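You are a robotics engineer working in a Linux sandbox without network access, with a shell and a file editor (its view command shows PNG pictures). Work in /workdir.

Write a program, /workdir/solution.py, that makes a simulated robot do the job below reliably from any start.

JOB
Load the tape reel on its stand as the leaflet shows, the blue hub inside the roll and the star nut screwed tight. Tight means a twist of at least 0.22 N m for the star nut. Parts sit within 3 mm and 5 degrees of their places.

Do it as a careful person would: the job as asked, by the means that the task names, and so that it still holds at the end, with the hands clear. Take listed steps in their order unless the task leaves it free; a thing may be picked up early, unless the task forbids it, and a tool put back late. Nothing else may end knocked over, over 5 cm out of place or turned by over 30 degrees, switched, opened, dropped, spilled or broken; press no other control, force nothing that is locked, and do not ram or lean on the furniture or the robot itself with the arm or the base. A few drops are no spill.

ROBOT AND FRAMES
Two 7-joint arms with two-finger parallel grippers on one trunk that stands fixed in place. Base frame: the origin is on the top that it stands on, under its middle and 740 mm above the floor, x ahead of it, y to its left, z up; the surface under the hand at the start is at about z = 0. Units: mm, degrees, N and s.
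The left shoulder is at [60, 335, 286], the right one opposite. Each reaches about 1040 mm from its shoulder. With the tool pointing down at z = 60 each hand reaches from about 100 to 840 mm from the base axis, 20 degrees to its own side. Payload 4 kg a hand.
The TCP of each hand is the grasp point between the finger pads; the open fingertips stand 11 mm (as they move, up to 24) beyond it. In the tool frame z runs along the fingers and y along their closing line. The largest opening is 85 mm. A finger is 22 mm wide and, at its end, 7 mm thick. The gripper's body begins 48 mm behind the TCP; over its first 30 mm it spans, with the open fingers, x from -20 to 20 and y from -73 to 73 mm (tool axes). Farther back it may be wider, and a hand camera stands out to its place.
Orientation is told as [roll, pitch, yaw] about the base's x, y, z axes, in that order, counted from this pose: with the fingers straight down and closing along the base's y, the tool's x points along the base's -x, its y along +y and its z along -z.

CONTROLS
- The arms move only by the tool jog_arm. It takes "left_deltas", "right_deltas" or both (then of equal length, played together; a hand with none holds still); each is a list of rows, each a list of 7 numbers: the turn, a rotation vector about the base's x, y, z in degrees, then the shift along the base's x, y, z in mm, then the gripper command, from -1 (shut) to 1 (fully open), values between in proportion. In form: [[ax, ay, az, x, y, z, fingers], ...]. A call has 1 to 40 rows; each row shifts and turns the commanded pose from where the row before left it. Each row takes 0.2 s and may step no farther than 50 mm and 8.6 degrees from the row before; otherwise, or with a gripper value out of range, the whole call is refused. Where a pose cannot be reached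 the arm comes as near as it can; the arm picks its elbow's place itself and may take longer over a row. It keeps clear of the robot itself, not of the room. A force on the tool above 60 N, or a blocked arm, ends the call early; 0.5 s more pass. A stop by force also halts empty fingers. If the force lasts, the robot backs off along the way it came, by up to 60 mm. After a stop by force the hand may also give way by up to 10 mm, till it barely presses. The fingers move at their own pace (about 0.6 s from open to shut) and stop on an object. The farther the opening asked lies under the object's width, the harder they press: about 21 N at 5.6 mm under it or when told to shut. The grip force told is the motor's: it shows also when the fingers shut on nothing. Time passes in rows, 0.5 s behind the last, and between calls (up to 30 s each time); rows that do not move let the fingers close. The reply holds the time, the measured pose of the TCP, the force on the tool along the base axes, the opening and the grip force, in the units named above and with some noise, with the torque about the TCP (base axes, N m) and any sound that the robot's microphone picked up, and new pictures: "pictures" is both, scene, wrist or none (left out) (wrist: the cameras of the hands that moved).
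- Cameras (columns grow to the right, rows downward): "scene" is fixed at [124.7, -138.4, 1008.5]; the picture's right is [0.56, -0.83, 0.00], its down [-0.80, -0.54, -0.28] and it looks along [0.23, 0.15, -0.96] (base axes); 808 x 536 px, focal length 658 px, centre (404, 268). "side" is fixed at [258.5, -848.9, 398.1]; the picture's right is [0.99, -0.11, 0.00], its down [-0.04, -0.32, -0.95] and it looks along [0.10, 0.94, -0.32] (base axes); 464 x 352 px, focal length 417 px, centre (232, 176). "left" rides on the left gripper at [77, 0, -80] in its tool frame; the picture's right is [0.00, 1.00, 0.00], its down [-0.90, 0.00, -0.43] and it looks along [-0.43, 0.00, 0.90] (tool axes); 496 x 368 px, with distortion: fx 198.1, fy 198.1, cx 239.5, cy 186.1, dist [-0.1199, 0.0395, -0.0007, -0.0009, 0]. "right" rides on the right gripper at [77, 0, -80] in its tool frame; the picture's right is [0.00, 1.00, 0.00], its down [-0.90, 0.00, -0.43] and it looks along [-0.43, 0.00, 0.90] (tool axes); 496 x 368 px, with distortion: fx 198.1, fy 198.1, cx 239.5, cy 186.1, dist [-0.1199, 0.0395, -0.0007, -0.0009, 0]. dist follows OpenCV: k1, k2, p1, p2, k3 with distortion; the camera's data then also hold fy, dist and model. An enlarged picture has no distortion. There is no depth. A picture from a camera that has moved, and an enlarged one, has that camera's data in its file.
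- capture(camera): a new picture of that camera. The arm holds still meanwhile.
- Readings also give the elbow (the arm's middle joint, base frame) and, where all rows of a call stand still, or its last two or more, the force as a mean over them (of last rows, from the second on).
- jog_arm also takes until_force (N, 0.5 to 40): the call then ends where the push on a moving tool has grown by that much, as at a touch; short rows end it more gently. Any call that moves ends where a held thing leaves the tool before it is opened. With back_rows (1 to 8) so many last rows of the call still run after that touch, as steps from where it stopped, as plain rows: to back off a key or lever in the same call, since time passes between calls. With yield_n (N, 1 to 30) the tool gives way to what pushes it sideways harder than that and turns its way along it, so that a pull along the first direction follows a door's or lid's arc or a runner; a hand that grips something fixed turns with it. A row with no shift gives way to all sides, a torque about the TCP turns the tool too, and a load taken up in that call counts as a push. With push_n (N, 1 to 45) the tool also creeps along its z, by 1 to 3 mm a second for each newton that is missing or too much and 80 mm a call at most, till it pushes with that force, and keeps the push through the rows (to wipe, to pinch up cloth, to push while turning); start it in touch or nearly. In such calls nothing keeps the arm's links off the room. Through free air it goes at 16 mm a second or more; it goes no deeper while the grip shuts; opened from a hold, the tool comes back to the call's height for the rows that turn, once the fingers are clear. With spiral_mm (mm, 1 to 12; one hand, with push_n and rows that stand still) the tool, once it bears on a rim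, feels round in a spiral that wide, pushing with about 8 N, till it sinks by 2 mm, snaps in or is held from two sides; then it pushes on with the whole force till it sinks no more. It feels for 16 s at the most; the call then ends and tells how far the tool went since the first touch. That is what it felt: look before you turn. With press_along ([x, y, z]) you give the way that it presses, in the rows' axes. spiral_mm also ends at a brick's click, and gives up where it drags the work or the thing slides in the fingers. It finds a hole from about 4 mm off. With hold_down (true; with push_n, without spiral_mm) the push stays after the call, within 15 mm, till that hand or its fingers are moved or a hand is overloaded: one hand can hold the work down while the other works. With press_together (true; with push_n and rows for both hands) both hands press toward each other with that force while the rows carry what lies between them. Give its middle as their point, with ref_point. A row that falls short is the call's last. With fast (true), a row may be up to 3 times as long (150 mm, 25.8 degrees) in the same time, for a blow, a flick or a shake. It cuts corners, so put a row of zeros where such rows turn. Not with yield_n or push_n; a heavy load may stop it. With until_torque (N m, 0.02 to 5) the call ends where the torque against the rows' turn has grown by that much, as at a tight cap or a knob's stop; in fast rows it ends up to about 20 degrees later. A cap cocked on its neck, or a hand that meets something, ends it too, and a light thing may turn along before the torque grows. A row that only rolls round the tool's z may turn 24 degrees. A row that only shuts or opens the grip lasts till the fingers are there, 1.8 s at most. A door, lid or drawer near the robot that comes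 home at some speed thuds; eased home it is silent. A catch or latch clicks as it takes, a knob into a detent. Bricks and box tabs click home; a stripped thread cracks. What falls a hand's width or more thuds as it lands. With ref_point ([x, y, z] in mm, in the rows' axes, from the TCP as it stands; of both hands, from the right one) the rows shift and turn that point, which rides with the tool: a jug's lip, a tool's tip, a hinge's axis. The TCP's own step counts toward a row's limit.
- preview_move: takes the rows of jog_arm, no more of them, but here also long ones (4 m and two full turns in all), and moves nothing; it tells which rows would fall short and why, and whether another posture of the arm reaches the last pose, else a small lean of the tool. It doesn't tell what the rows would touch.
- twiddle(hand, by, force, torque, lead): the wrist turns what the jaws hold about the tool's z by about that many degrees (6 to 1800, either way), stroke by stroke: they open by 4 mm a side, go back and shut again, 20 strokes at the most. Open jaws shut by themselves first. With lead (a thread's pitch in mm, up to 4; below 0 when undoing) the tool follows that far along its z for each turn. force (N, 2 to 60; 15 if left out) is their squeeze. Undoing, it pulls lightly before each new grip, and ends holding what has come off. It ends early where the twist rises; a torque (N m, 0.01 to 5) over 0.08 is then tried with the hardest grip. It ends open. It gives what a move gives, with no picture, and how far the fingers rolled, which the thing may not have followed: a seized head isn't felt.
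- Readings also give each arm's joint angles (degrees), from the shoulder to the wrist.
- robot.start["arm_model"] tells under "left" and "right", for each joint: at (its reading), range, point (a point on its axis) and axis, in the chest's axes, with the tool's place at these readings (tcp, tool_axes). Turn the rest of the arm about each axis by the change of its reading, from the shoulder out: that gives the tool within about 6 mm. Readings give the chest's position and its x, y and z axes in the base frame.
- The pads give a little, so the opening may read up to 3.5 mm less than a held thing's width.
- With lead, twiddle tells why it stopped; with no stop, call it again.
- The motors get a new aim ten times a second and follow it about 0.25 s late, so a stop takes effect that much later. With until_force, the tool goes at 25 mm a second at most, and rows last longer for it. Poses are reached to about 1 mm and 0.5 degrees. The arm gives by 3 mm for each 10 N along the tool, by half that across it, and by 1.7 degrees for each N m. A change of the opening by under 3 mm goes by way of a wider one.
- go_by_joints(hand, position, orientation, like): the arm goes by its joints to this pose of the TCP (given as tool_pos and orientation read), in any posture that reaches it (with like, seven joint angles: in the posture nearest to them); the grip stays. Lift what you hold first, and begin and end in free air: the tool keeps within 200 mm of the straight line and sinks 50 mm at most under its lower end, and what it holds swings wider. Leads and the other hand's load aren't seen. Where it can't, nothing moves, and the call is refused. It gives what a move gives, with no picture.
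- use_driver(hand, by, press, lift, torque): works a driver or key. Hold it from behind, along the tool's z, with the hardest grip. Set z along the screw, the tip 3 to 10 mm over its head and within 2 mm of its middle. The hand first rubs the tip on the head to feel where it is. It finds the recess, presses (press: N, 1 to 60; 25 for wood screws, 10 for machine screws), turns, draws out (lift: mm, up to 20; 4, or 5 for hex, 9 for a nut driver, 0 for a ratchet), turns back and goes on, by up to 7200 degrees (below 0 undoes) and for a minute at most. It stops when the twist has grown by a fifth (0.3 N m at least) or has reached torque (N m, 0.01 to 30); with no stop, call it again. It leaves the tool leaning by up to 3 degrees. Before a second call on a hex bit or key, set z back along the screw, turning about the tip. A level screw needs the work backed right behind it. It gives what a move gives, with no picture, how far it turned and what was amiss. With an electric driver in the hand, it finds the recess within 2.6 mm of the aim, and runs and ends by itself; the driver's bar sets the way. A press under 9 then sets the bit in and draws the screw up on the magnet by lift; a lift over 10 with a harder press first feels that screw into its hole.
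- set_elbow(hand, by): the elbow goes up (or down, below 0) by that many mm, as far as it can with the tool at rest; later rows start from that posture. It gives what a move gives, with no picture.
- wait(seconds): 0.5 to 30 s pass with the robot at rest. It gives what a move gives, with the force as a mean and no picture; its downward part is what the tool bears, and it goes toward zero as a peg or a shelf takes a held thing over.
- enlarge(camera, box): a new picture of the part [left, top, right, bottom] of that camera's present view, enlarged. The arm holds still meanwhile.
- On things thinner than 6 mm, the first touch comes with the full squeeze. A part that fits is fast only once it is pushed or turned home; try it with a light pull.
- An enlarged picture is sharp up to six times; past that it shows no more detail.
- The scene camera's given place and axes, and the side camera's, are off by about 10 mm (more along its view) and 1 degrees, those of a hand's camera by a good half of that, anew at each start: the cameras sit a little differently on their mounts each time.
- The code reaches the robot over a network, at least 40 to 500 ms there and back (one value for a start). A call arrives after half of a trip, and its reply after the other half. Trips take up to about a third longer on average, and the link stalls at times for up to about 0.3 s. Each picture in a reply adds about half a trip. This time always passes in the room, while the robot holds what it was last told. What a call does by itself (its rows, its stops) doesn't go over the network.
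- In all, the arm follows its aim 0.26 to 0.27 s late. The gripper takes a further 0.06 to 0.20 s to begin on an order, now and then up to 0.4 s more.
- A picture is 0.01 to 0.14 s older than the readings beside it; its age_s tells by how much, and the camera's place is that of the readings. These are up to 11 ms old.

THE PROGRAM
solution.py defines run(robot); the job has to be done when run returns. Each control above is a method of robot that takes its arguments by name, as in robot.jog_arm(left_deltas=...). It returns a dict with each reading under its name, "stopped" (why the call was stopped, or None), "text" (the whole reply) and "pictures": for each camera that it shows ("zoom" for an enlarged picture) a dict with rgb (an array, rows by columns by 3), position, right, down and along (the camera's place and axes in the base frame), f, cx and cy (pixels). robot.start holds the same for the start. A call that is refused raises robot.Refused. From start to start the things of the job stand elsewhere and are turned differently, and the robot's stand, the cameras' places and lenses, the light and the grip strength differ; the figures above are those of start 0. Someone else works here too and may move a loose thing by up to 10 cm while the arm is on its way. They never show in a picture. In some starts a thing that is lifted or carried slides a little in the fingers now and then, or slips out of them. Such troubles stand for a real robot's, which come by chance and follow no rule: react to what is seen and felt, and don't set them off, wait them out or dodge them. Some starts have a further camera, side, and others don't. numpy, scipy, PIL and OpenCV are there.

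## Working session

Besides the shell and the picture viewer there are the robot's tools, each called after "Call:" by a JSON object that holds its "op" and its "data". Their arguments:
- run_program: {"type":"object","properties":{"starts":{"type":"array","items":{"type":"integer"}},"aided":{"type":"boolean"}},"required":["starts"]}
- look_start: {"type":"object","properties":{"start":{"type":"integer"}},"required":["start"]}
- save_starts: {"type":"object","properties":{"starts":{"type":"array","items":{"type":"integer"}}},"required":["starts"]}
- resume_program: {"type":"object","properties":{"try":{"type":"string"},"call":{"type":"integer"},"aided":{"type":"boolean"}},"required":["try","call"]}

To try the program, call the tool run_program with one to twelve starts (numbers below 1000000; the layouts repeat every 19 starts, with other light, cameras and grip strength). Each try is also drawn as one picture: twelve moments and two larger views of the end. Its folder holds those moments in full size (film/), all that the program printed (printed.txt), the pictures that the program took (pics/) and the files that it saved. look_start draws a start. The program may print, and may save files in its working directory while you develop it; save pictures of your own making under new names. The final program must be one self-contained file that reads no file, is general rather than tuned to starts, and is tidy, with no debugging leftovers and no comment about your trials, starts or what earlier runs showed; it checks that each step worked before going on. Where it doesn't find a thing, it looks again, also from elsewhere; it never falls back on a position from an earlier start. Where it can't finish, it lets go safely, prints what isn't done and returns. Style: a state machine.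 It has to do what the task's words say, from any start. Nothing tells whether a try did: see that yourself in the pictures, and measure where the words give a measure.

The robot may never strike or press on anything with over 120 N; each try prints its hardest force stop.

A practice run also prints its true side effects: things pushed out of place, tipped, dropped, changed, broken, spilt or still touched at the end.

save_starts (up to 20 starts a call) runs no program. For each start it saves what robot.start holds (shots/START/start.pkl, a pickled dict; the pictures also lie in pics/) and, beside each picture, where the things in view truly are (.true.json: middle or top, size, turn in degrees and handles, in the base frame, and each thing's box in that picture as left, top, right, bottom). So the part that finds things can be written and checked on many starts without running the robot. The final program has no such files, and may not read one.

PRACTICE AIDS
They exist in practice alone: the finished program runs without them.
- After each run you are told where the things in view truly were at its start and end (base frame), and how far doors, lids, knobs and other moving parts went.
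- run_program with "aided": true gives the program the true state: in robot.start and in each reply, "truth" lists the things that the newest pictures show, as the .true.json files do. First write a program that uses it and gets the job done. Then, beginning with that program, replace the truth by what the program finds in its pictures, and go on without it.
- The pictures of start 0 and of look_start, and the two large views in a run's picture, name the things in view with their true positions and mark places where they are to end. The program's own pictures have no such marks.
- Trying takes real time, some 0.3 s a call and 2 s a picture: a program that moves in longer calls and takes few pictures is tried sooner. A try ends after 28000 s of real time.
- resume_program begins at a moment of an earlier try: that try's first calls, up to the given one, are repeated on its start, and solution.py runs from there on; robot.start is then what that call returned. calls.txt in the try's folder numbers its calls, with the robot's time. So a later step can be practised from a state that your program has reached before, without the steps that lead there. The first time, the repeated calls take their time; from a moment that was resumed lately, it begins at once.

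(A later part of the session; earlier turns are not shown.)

View /workdir/w/m0.png

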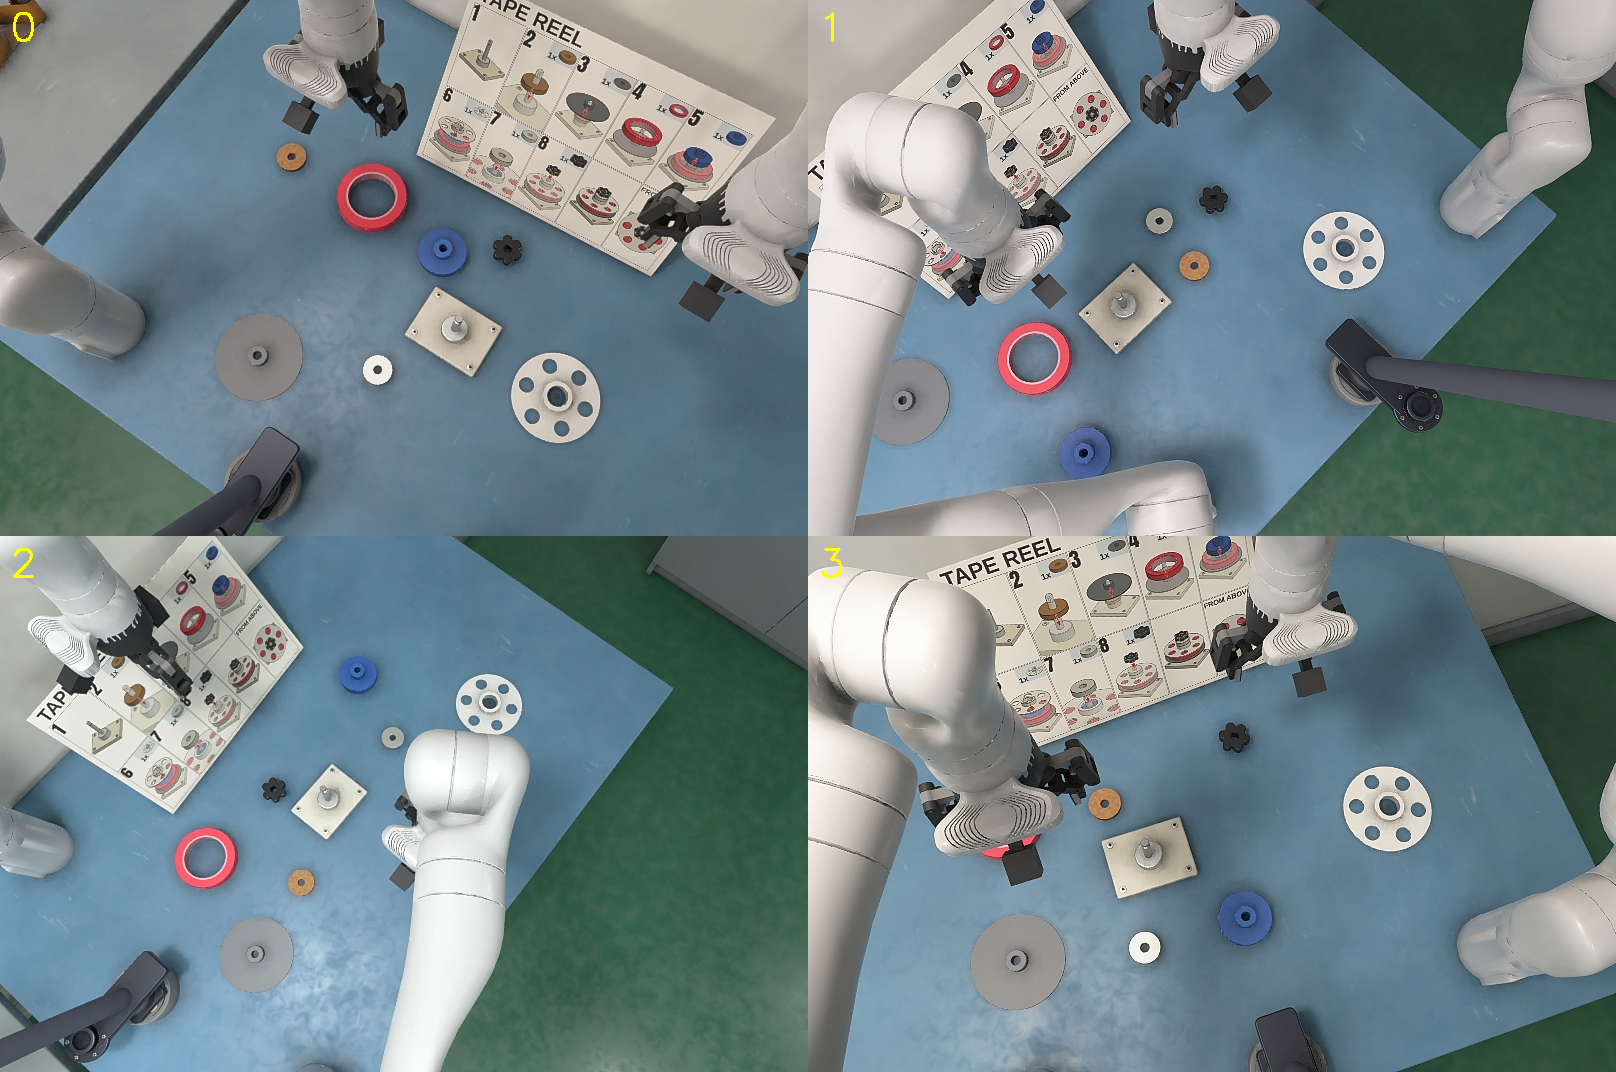

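View /workdir/w/m1.png

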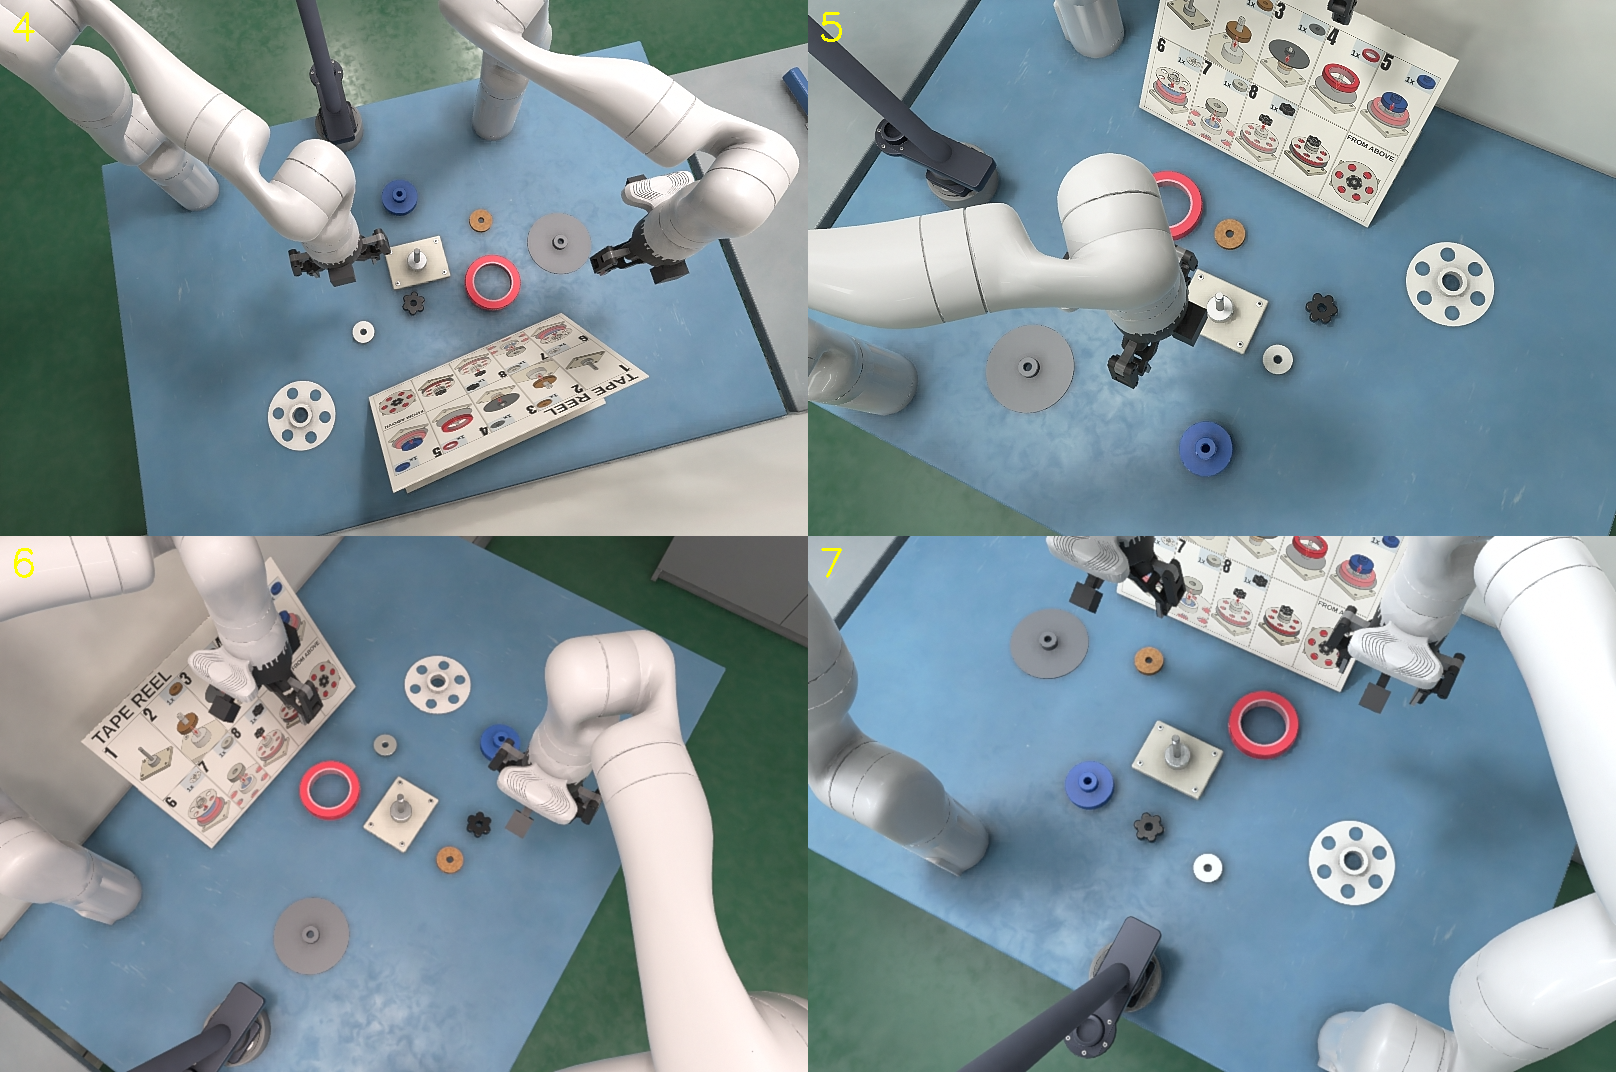

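View /workdir/w/m2.png

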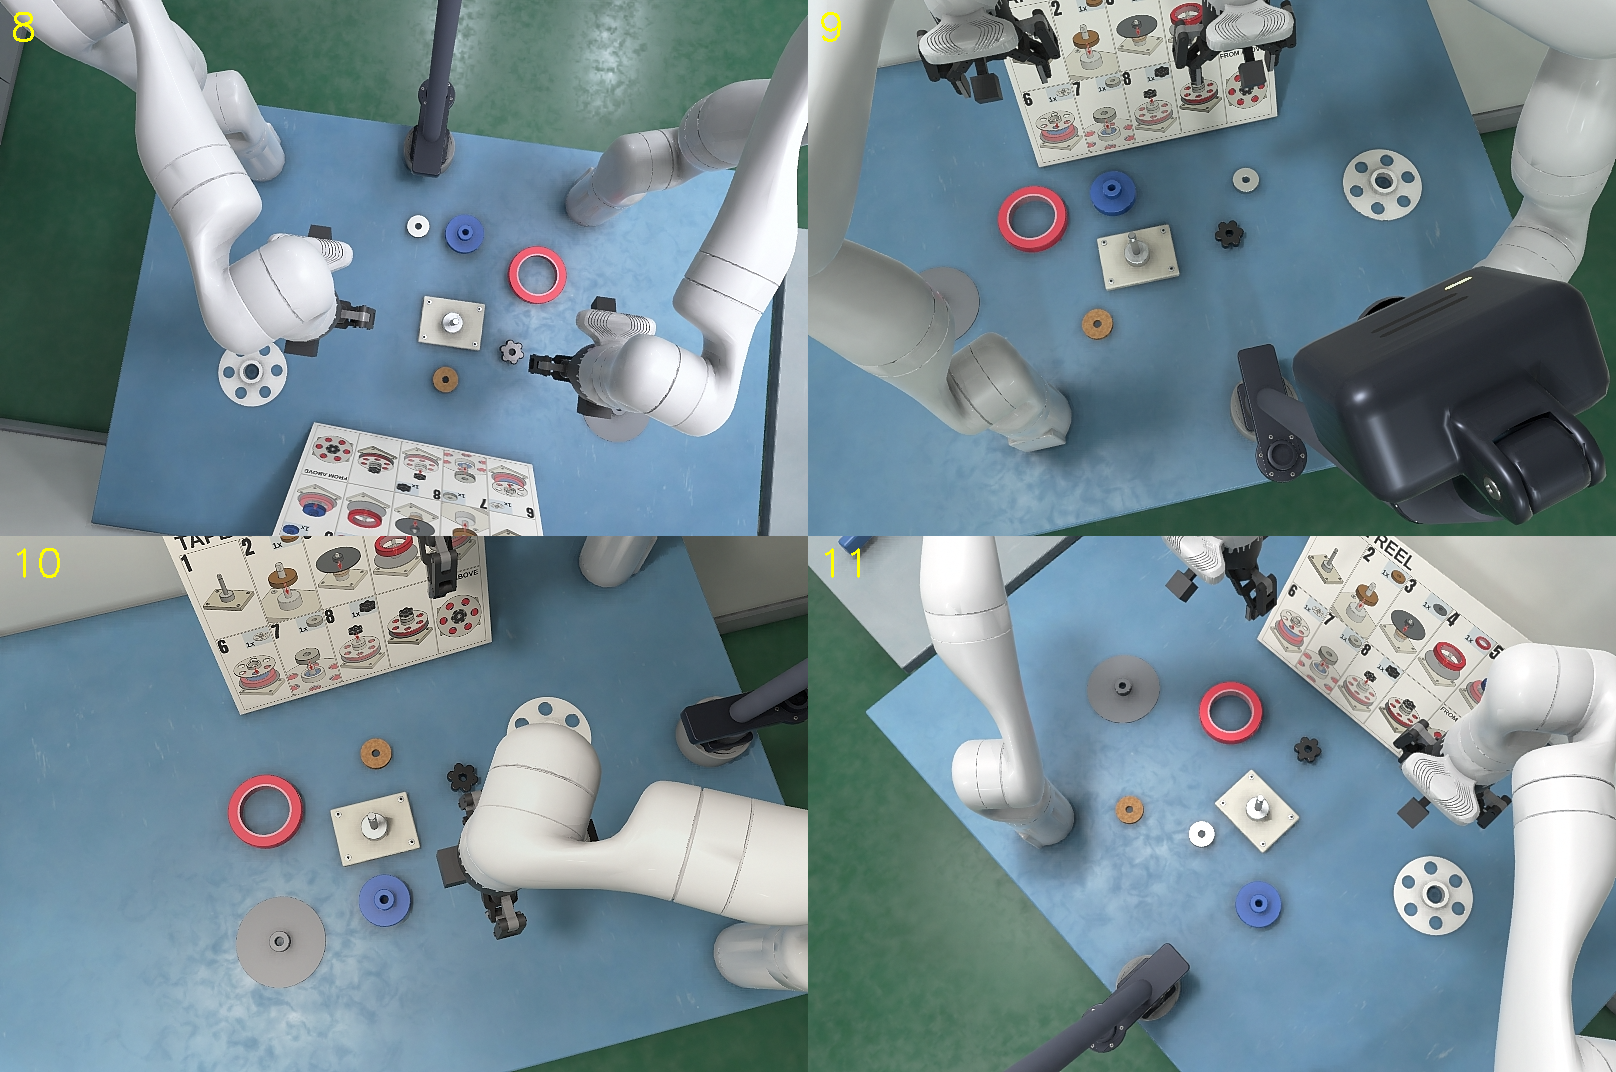

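View /workdir/w/m3.png

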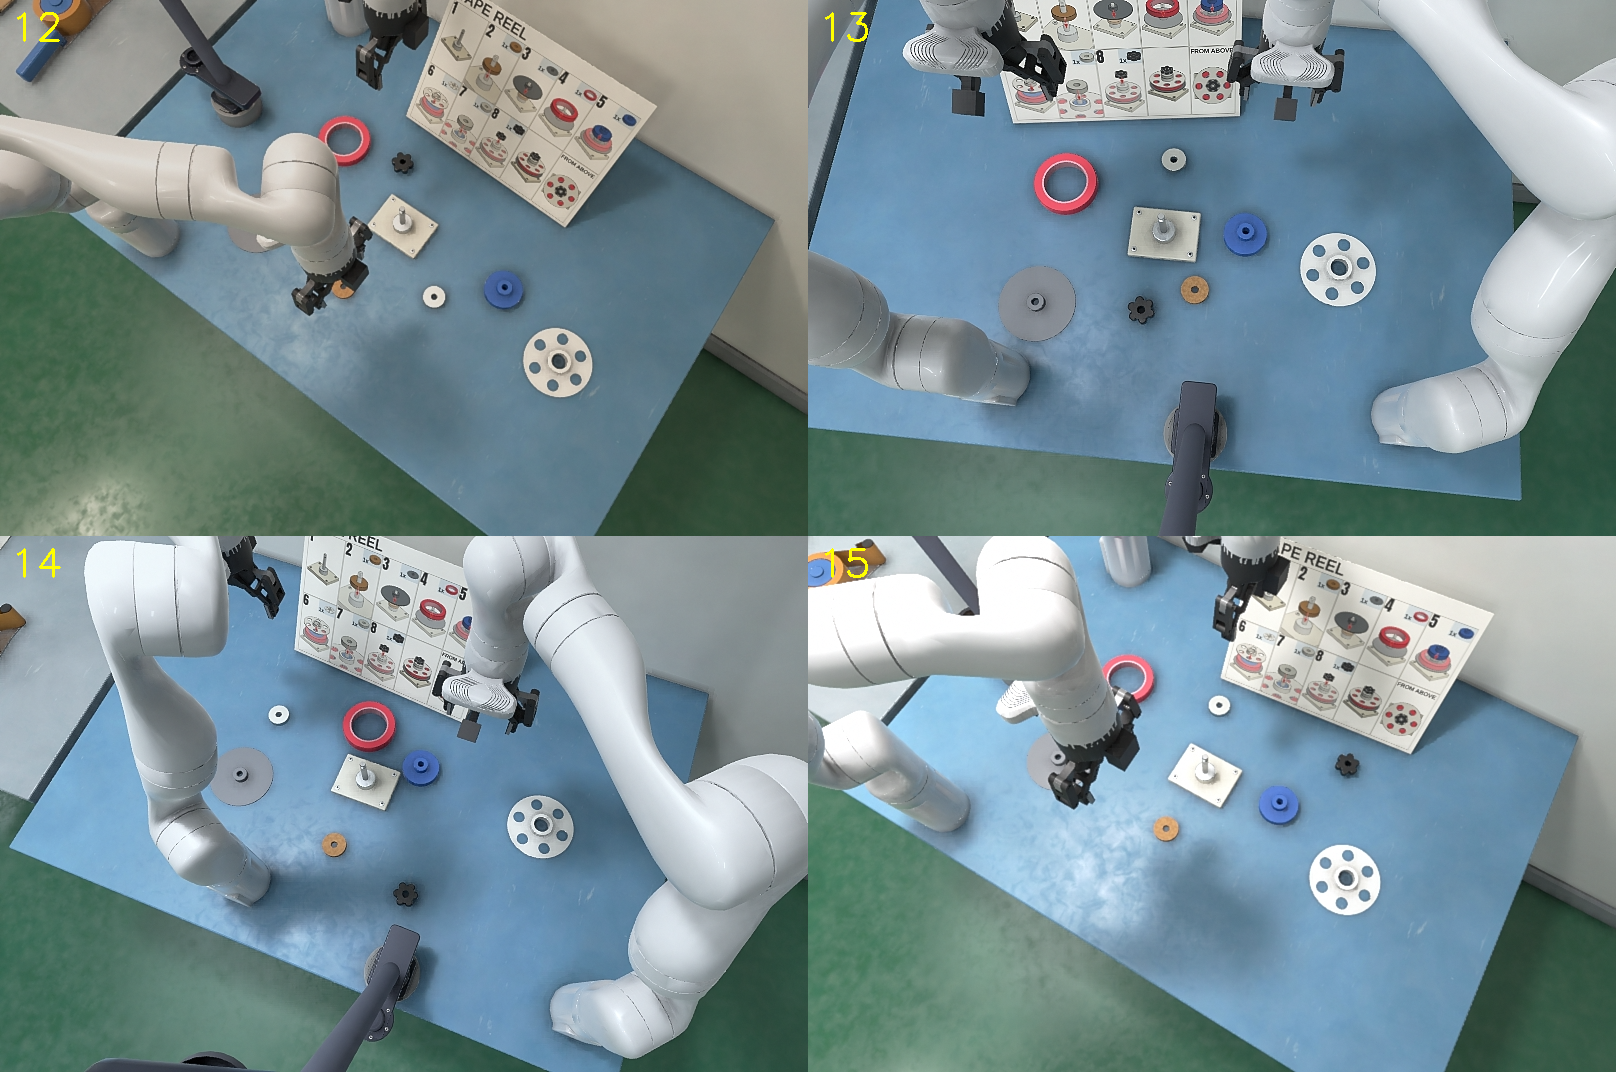

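View /workdir/w/m4.png

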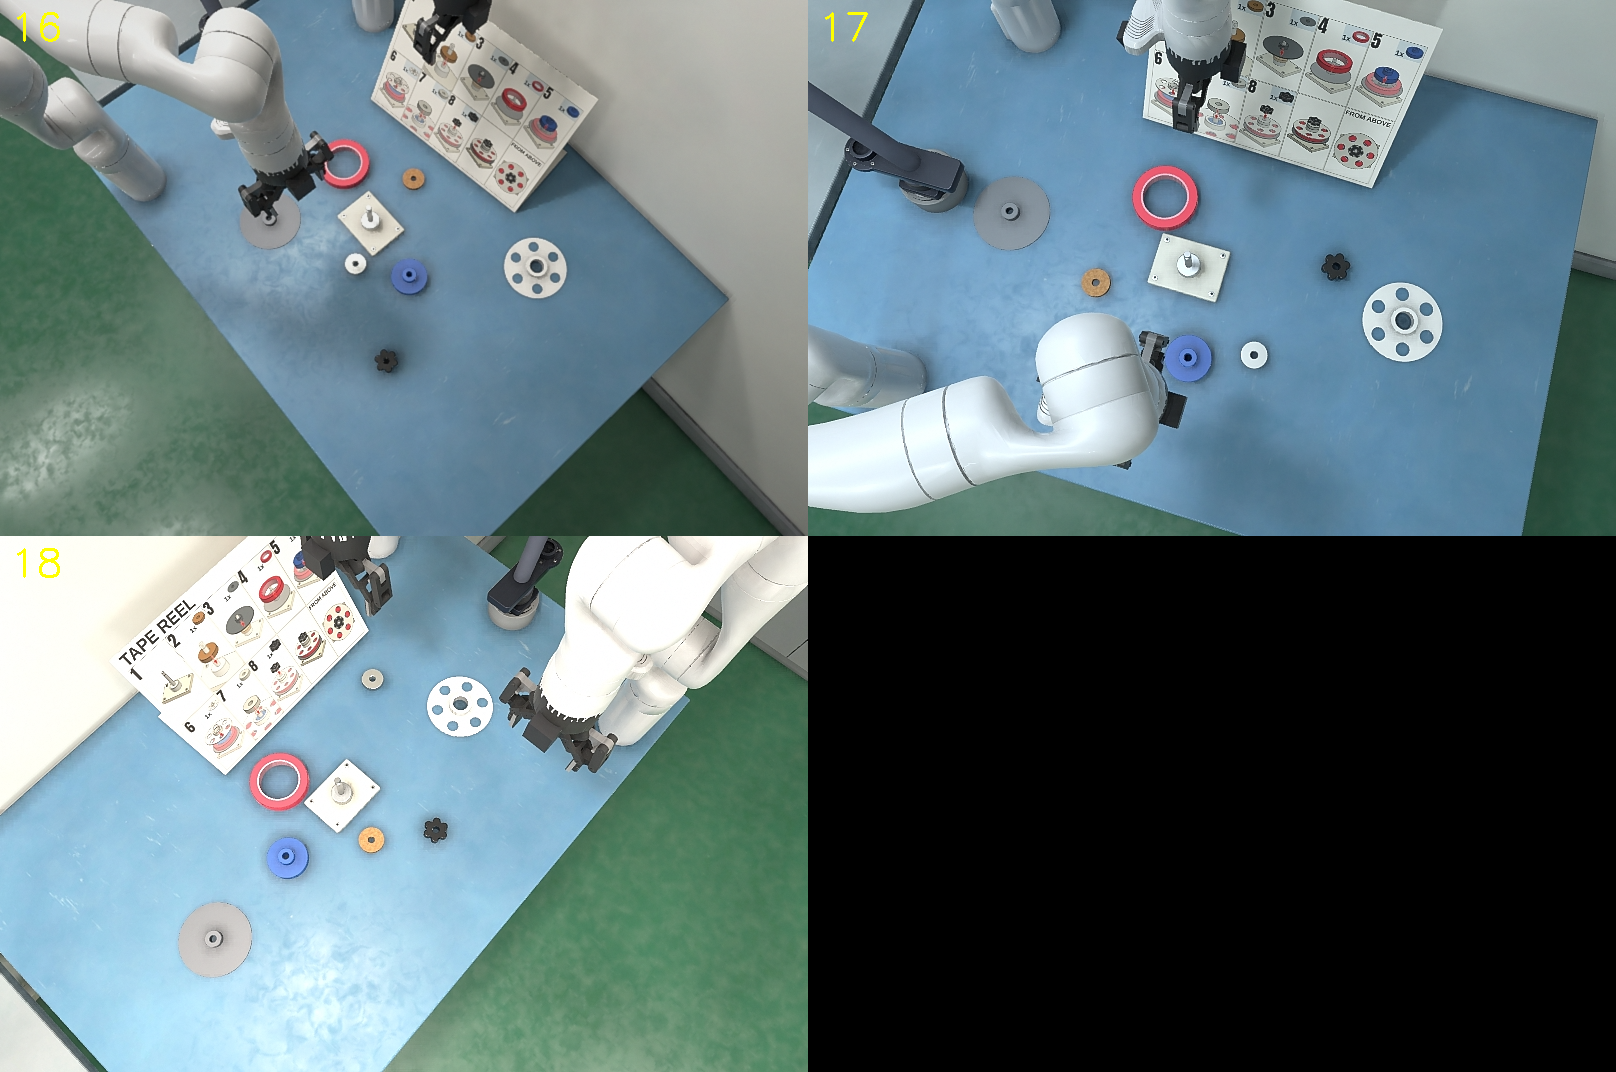

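```bash
cd /workdir; cat > solution.py <<'E'
import numpy as np, cv2
def run(robot):
    r=robot.jog_arm(right_deltas=[[0,0,0,0,-30,0,1]]*8,pictures='scene')
    print(r['text'])
    def z(cam,box,name):
        r=robot.enlarge(camera=cam,box=box)
        p=r['pictures']['zoom']
        print(name,{k:(v if k!='rgb' else v.shape) for k,v in p.items()})
        cv2.imwrite(name+'.png',p['rgb'][:,:,::-1])
    z('scene',[410,0,790,280],'leaf')
    z('scene',[440,0,630,140],'leaf1')
    z('scene',[590,70,780,210],'leaf2')
    z('scene',[410,80,600,220],'leaf3')
    z('scene',[540,140,730,280],'leaf4')
    z('side',[180,180,320,290],'side1')
    z('side',[190,190,270,270],'side2')
    z('side',[110,170,210,250],'side3')
    z('side',[190,260,290,340],'side4')
    z('side',[235,170,325,255],'side5')
    z('scene',[395,220,530,385],'sc1')
    z('left',[40,30,200,190],'l1')
E
```

```text
(no output)
```

Call:
{"op": "run_program", "data": {"starts": [0], "aided": true}}

```text
start 0: the program ran to its end; ended at 4 s after 13 calls; force stops 0; side effects: none; picture: runs/002_start0/film.png
truly, at the start (base frame, mm): cork brake ring middle [434.0, 265.0, 5.0], turned 2.0 degrees; grey flange middle [141.0, 116.0, 8.0], turned 73.0 degrees; fresh tape roll middle [445.0, 114.0, 10.0], turned 163.0 degrees; blue core hub middle [428.0, -29.0, 17.0], turned -91.0 degrees; white flange middle [331.0, -289.0, 8.0], turned -20.0 degrees; thrust collar middle [220.0, -46.0, 6.0], turned 100.0 degrees; star nut middle [485.0, -113.0, 11.0], turned -89.0 degrees; leaflet middle [658.0, -108.0, 133.0], turned -87.0 degrees
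truly, at the end (base frame, mm): cork brake ring middle [434.0, 265.0, 5.0], turned 2.0 degrees; grey flange middle [141.0, 116.0, 8.0], turned 73.0 degrees; fresh tape roll middle [445.0, 114.0, 10.0], turned 163.0 degrees; blue core hub middle [428.0, -29.0, 17.0], turned -91.0 degrees; white flange middle [331.0, -289.0, 8.0], turned -20.0 degrees; thrust collar middle [220.0, -46.0, 6.0], turned 100.0 degrees; star nut middle [485.0, -113.0, 11.0], turned -89.0 degrees; leaflet middle [658.0, -108.0, 133.0], turned -87.0 degrees
2774]), 'along': array([ 0.2303,  0.1546, -0.9608]), 'f': 2520.9, 'cx': -671.8, 'cy': 758.1, 'age_s': 0.091, 'rgb': (536, 808, 3)}
leaf3 {'position': array([ 124.7, -138.4, 1008.5]), 'right': array([ 0.5574, -0.8302,  0.    ]), 'down': array([-0.7976, -0.5355, -0.2774]), 'along': array([ 0.2303,  0.1546, -0.9608]), 'f': 2520.9, 'cx': 17.3, 'cy': 719.8, 'age_s': 0.041, 'rgb': (536, 808, 3)}
leaf4 {'position': array([ 124.7, -138.4, 1008.5]), 'right': array([ 0.5574, -0.8302,  0.    ]), 'down': array([-0.7976, -0.5355, -0.2774]), 'along': array([ 0.2303,  0.1546, -0.9608]), 'f': 2520.9, 'cx': -480.4, 'cy': 490.1, 'age_s': 0.037, 'rgb': (536, 808, 3)}
side1 {'position': array([ 258.5, -848.9,  398.1]), 'right': array([ 0.9939, -0.1107,  0.    ]), 'down': array([-0.0358, -0.3214, -0.9463]), 'along': array([ 0.1047,  0.9405, -0.3234]), 'f': 1333.2, 'cx': 174.4, 'cy': -12.8, 'age_s': 0.047, 'rgb': (352, 464, 3)}
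side2 {'position': array([ 258.5, -848.9,  398.1]), 'right': array([ 0.9939, -0.1107,  0.    ]), 'down': array([-0.0358, -0.3214, -0.9463]), 'along': array([ 0.1047,  0.9405, -0.3234]), 'f': 1833.1, 'cx': 240.8, 'cy': -61.6, 'age_s': 0.1, 'rgb': (352, 464, 3)}
side3 {'position': array([ 258.5, -848.9,  398.1]), 'right': array([ 0.9939, -0.1107,  0.    ]), 'down': array([-0.0358, -0.3214, -0.9463]), 'along': array([ 0.1047,  0.9405, -0.3234]), 'f': 1833.1, 'cx': 548.8, 'cy': 26.4, 'age_s': 0.097, 'rgb': (352, 464, 3)}
side4 {'position': array([ 258.5, -848.9,  398.1]), 'right': array([ 0.9939, -0.1107,  0.    ]), 'down': array([-0.0358, -0.3214, -0.9463]), 'along': array([ 0.1047,  0.9405, -0.3234]), 'f': 1833.1, 'cx': 196.8, 'cy': -369.6, 'age_s': 0.083, 'rgb': (352, 464, 3)}
side5 {'position': array([ 258.5, -848.9,  398.1]), 'right': array([ 0.9939, -0.1107,  0.    ]), 'down': array([-0.0358, -0.3214, -0.9463]), 'along': array([ 0.1047,  0.9405, -0.3234]), 'f': 1725.3, 'cx': 33.2, 'cy': 24.8, 'age_s': 0.059, 'rgb': (352, 464, 3)}
sc1 {'position': array([ 124.7, -138.4, 1008.5]), 'right': array([ 0.5574, -0.8302,  0.    ]), 'down': array([-0.7976, -0.5355, -0.2774]), 'along': array([ 0.2303,  0.1546, -0.9608]), 'f': 2138.9, 'cx': 214.0, 'cy': 155.9, 'age_s': 0.051, 'rgb': (536, 808, 3)}
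l1 {'position': array([364.5, 129.2, 361.2]), 'right': array([-5.e-04,  1.e+00, -8.e-04]), 'down': array([9.024e-01, 8.000e-04, 4.310e-01]), 'along': array([ 4.310e-01, -5.000e-04, -9.024e-01]), 'f': 418.4, 'cx': 520.5, 'cy': 359.3, 'age_s': 0.024, 'rgb': (369, 496, 3)}
```

```bash
cd /workdir; ls -R runs/002_start0 | head -80; cat runs/002_start0/calls.txt; cd runs/002_start0; python3 -c "
import cv2,numpy as np,glob,os
f=lambda n: cv2.imread(glob.glob('**/'+n+'.png',recursive=True)[0])
cv2.imwrite('/workdir/w/leaf.png',np.vstack([np.hstack([f('leaf1'),f('leaf2')]),np.hstack([f('leaf3'),f('leaf4')])]))
cv2.imwrite('/workdir/w/side.png',cv2.resize(np.vstack([np.hstack([f('side2'),f('side3')]),np.hstack([f('side4'),f('side5')])]),None,fx=1.5,fy=1.5,interpolation=cv2.INTER_CUBIC))
"
```

```text
runs/002_start0:
calls.txt
film
film.png
l1.png
leaf.png
leaf1.png
leaf2.png
leaf3.png
leaf4.png
pics
printed.txt
sc1.png
side1.png
side2.png
side3.png
side4.png
side5.png
solution.py

runs/002_start0/film:
00_0s.png
01_0s.png
02_0s.png
03_2s.png
04_2s.png
05_2s.png
06_2s.png
07_2s.png
08_2s.png
09_4s.png
10_4s.png
11_4s.png

runs/002_start0/pics:
000_left.json
000_left.png
000_right.json
000_right.png
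000_scene.json
000_scene.png
000_side.json
000_side.png
001_scene.json
001_scene.png
002_zoom.json
002_zoom.png
003_zoom.json
003_zoom.png
004_zoom.json
004_zoom.png
005_zoom.json
005_zoom.png
006_zoom.json
006_zoom.png
007_zoom.json
007_zoom.png
008_zoom.json
008_zoom.png
009_zoom.json
009_zoom.png
010_zoom.json
010_zoom.png
011_zoom.json
011_zoom.png
012_zoom.json
012_zoom.png
013_zoom.json
013_zoom.png
1 2.3 s jog_arm
2 2.5 s enlarge
3 2.6 s enlarge
4 2.8 s enlarge
5 2.9 s enlarge
6 3.0 s enlarge
7 3.2 s enlarge
8 3.3 s enlarge
9 3.4 s enlarge
10 3.6 s enlarge
11 3.7 s enlarge
12 3.8 s enlarge
13 4.0 s enlarge
```

View /workdir/w/leaf.png

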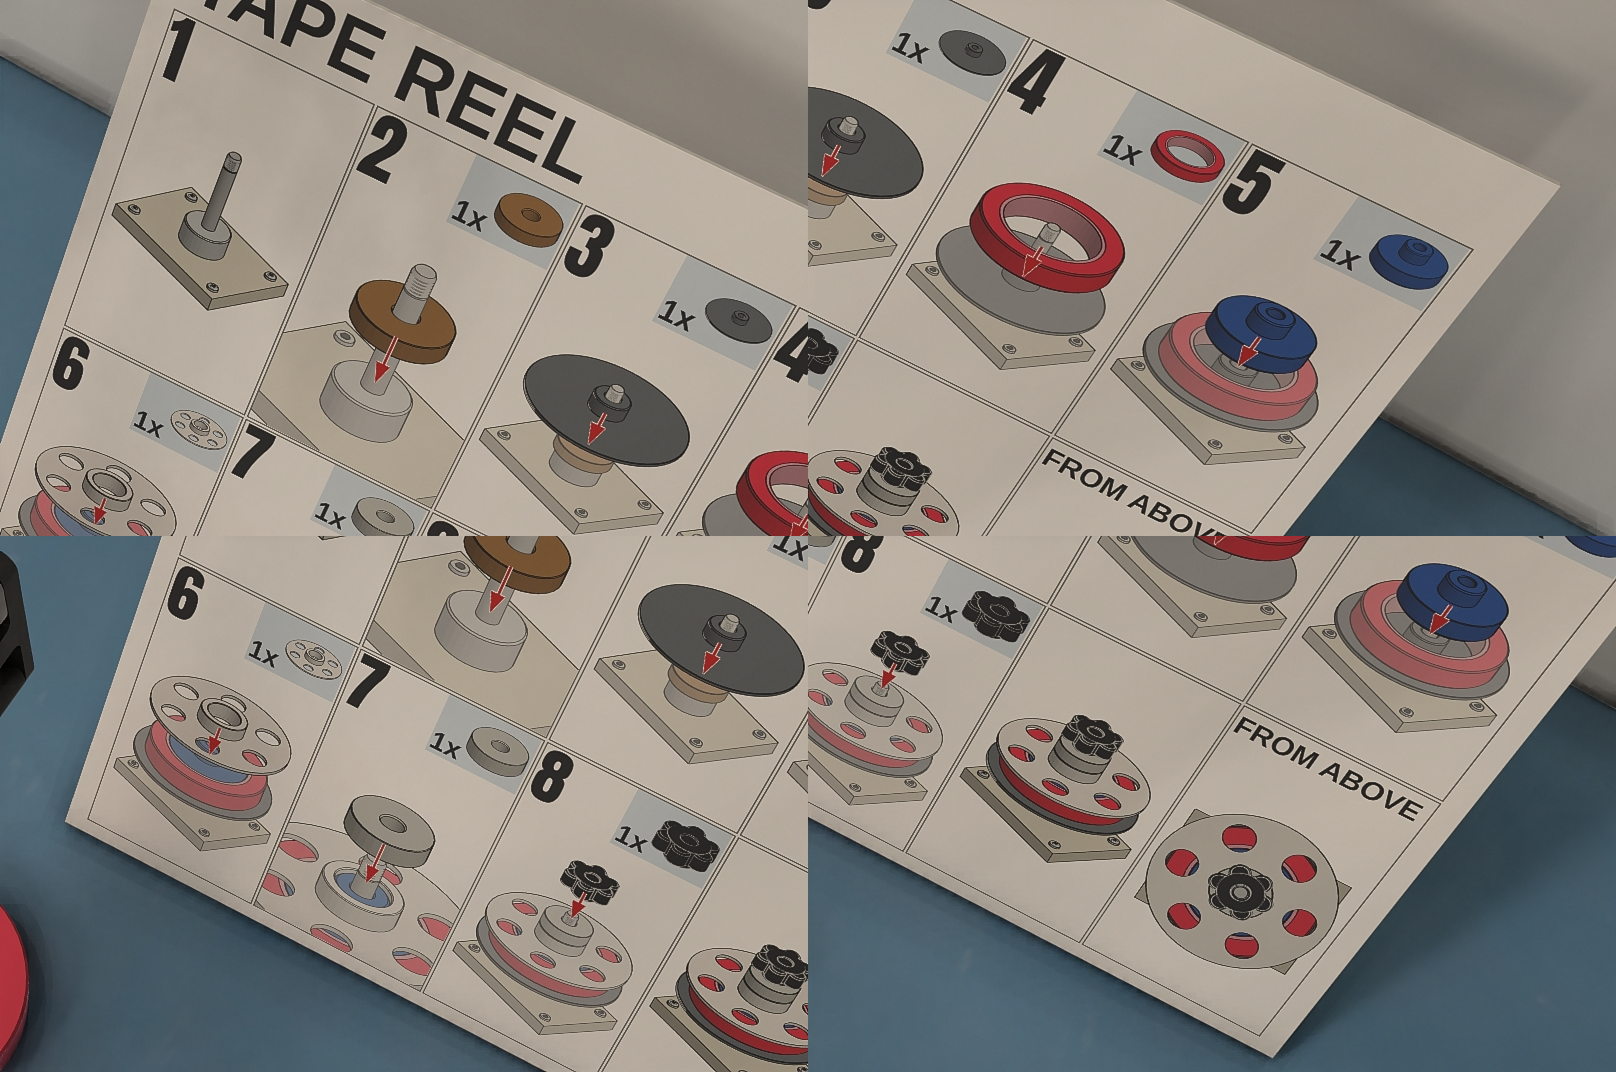

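View /workdir/w/side.png

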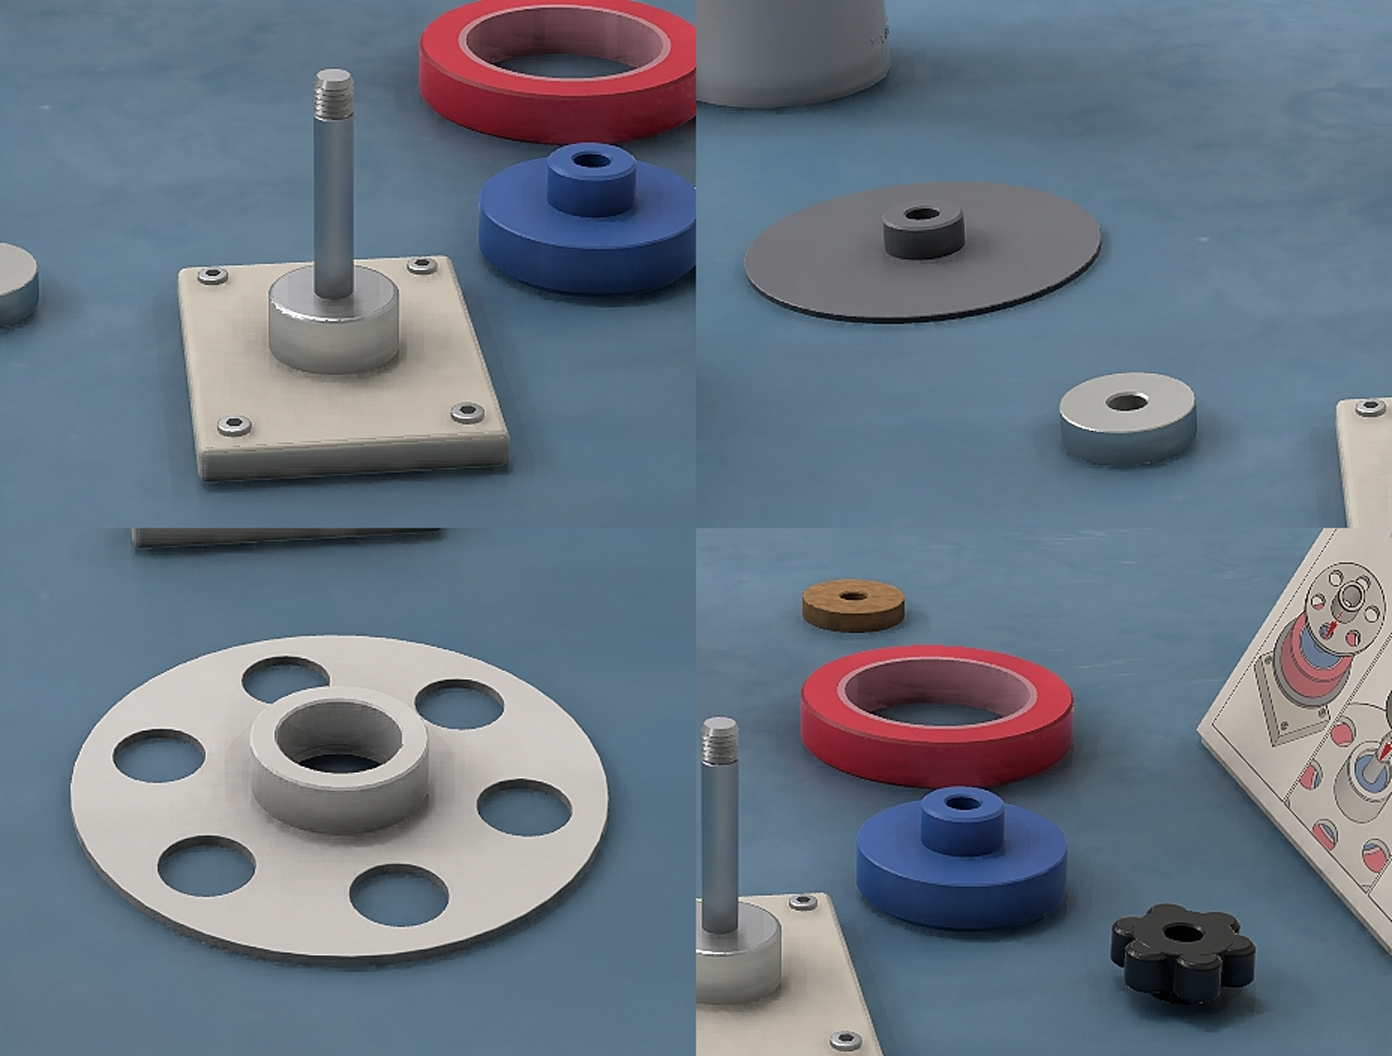

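View /workdir/runs/002_start0/film.png

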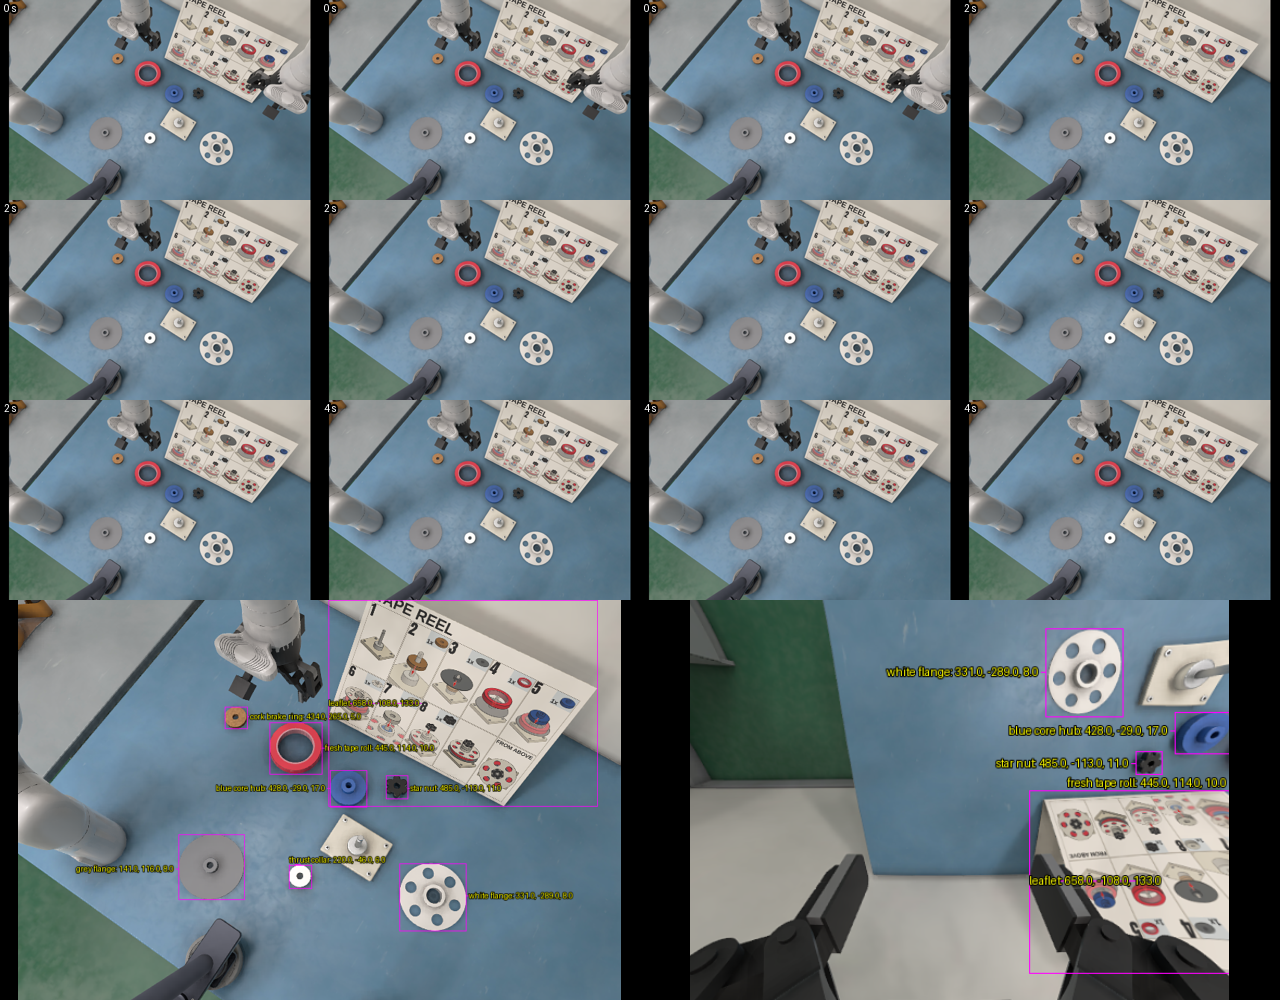

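```bash
cd /workdir; cat > w/lib0.py <<'E'
import numpy as np, cv2, pickle
from scipy.spatial.transform import Rotation as Rot
np.set_printoptions(precision=2,suppress=True,linewidth=200)
R0=np.diag([-1.,1,-1])
def Rof(rpy): return Rot.from_euler('xyz',rpy,degrees=True).as_matrix()@R0
class A:
    def __init__(s,robot,side):
        s.r=robot; s.side=side; s.g=1.0; s.upd(robot.start); s.yaw=s.rpy[2]
    def upd(s,r):
        if s.side+'_tool_pos' not in r: return r
        s.last=r; s.p=np.array(r[s.side+'_tool_pos']); s.rpy=np.array(r[s.side+'_orientation']); s.R=Rof(s.rpy)
        s.F=np.array(r[s.side+'_contact_force']); s.T=np.array(r[s.side+'_ft_torque']); s.gap=r[s.side+'_finger_gap']; s.gf=r[s.side+'_grip_force']; s.q=np.array(r[s.side+'_joint angles'])
        return r
    def show(s,t=''):
        print(t,s.side,'t',s.last['time_s'],'p',s.p,'rpy',s.rpy,'F',s.F,'T',s.T,'gap',s.gap,s.gf,'stop',s.last['stopped'])
    def jog(s,rows,**k):
        return s.upd(s.r.jog_arm(**{s.side+'_deltas':[list(map(float,x)) for x in rows]},**k))
    def go(s,p,yaw=None,g=None,step=35,tilt=(0,0),**k):
        if g is not None: s.g=g
        if yaw is None: yaw=s.yaw
        p=np.array(p,float)
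        cur=s.yaw+((s.rpy[2]-s.yaw+180)%360-180)
        a=np.array([s.rpy[0],s.rpy[1],cur]); b=np.array([tilt[0],tilt[1],yaw])
        n=int(max(1,np.ceil(np.linalg.norm(p-s.p)/step),np.ceil(np.linalg.norm(b-a)/8)))
        rows=[]
        for i in range(n):
            rv=Rot.from_matrix(Rof(a+(b-a)*(i+1)/n)@Rof(a+(b-a)*i/n).T).as_rotvec(degrees=True)
            rows.append([*rv,*((p-s.p)/n),s.g])
        s.yaw=yaw
        while rows:
            r=s.jog(rows[:40],**k); rows=rows[40:]
        return r
    def grip(s,g,**k):
        s.g=g; return s.jog([[0]*6+[g]],**k)
def gcmd(w): return w/42.5-1
def project(pic,P):
    d=np.array(P,float)-pic['position']
    x=d@pic['right']/(d@pic['along']); y=d@pic['down']/(d@pic['along'])
    if 'dist' in pic:
        k1,k2,p1,p2,k3=pic['dist']; r2=x*x+y*y; m=1+k1*r2+k2*r2*r2
        x,y=x*m+2*p1*x*y+p2*(r2+2*x*x),y*m+p1*(r2+2*y*y)+2*p2*x*y
    return np.stack([pic['cx']+pic['f']*x,pic['cy']+pic['f']*y],-1)
def back(pic,u,v,z):
    d=pic['along']+pic['right']*(u-pic['cx'])/pic['f']+pic['down']*(v-pic['cy'])/pic['f']
    return pic['position']+d*(z-pic['position'][2])/d[2]
def zoom(robot,cam,ref,P,half):
    u,v=project(ref,P)
    h,w=ref['rgb'].shape[:2]
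    box=[max(0,u-half*w/h),max(0,v-half),min(w,u+half*w/h),min(h,v+half)]
    return robot.enlarge(camera=cam,box=[int(round(b)) for b in box])['pictures']['zoom']
def truth(r,name):
    return [t for t in r['truth'] if name in t['name']][0] if isinstance(r['truth'],list) else [t for t in r['truth']['things'] if name in t['name']][0]
E
cat w/lib0.py > solution.py; cat >> solution.py <<'E'
def run(robot):
    print(str(robot.start['truth'])[:600])
    S=back(robot.start['pictures']['scene'],453,331,12); print(S)
    L=A(robot,'left'); R=A(robot,'right')
    L.go([300,480,350]); L.show(); print(L.last['text'])
    out=[]
    for yaw,h in [(0,170),(-90,170),(-180,170),(-270,150)]:
        a=np.radians(yaw)
        tgt=np.array([S[0]+0*np.cos(a),S[1]+0*np.sin(a),h])
        R.go(tgt,yaw); R.show(str(tgt)); print(R.q, R.last['right_elbow'])
        r=R.go(tgt,yaw,pictures='wrist'); R.show()
        w=r['pictures']['right']
        z=zoom(robot,'right',w,S,75)
        out.append(dict(p=R.p,rpy=R.rpy,wide=w,zoom=z))
    pickle.dump(out,open('views.pkl','wb'))
    print(robot.preview_move(right_deltas=[[0,0,-90,0,0,0,1]]))
    print(robot.preview_move(right_deltas=[[0,0,180,0,0,0,1],[0,0,0,550,100,-150,1]]))
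    print(robot.preview_move(right_deltas=[[0,0,180,0,0,0,1],[0,0,90,0,0,0,1],[0,0,0,-200,130,-150,1]]))
    print(robot.wait(seconds=1)['text'])
E
```

```text
(no output)
```

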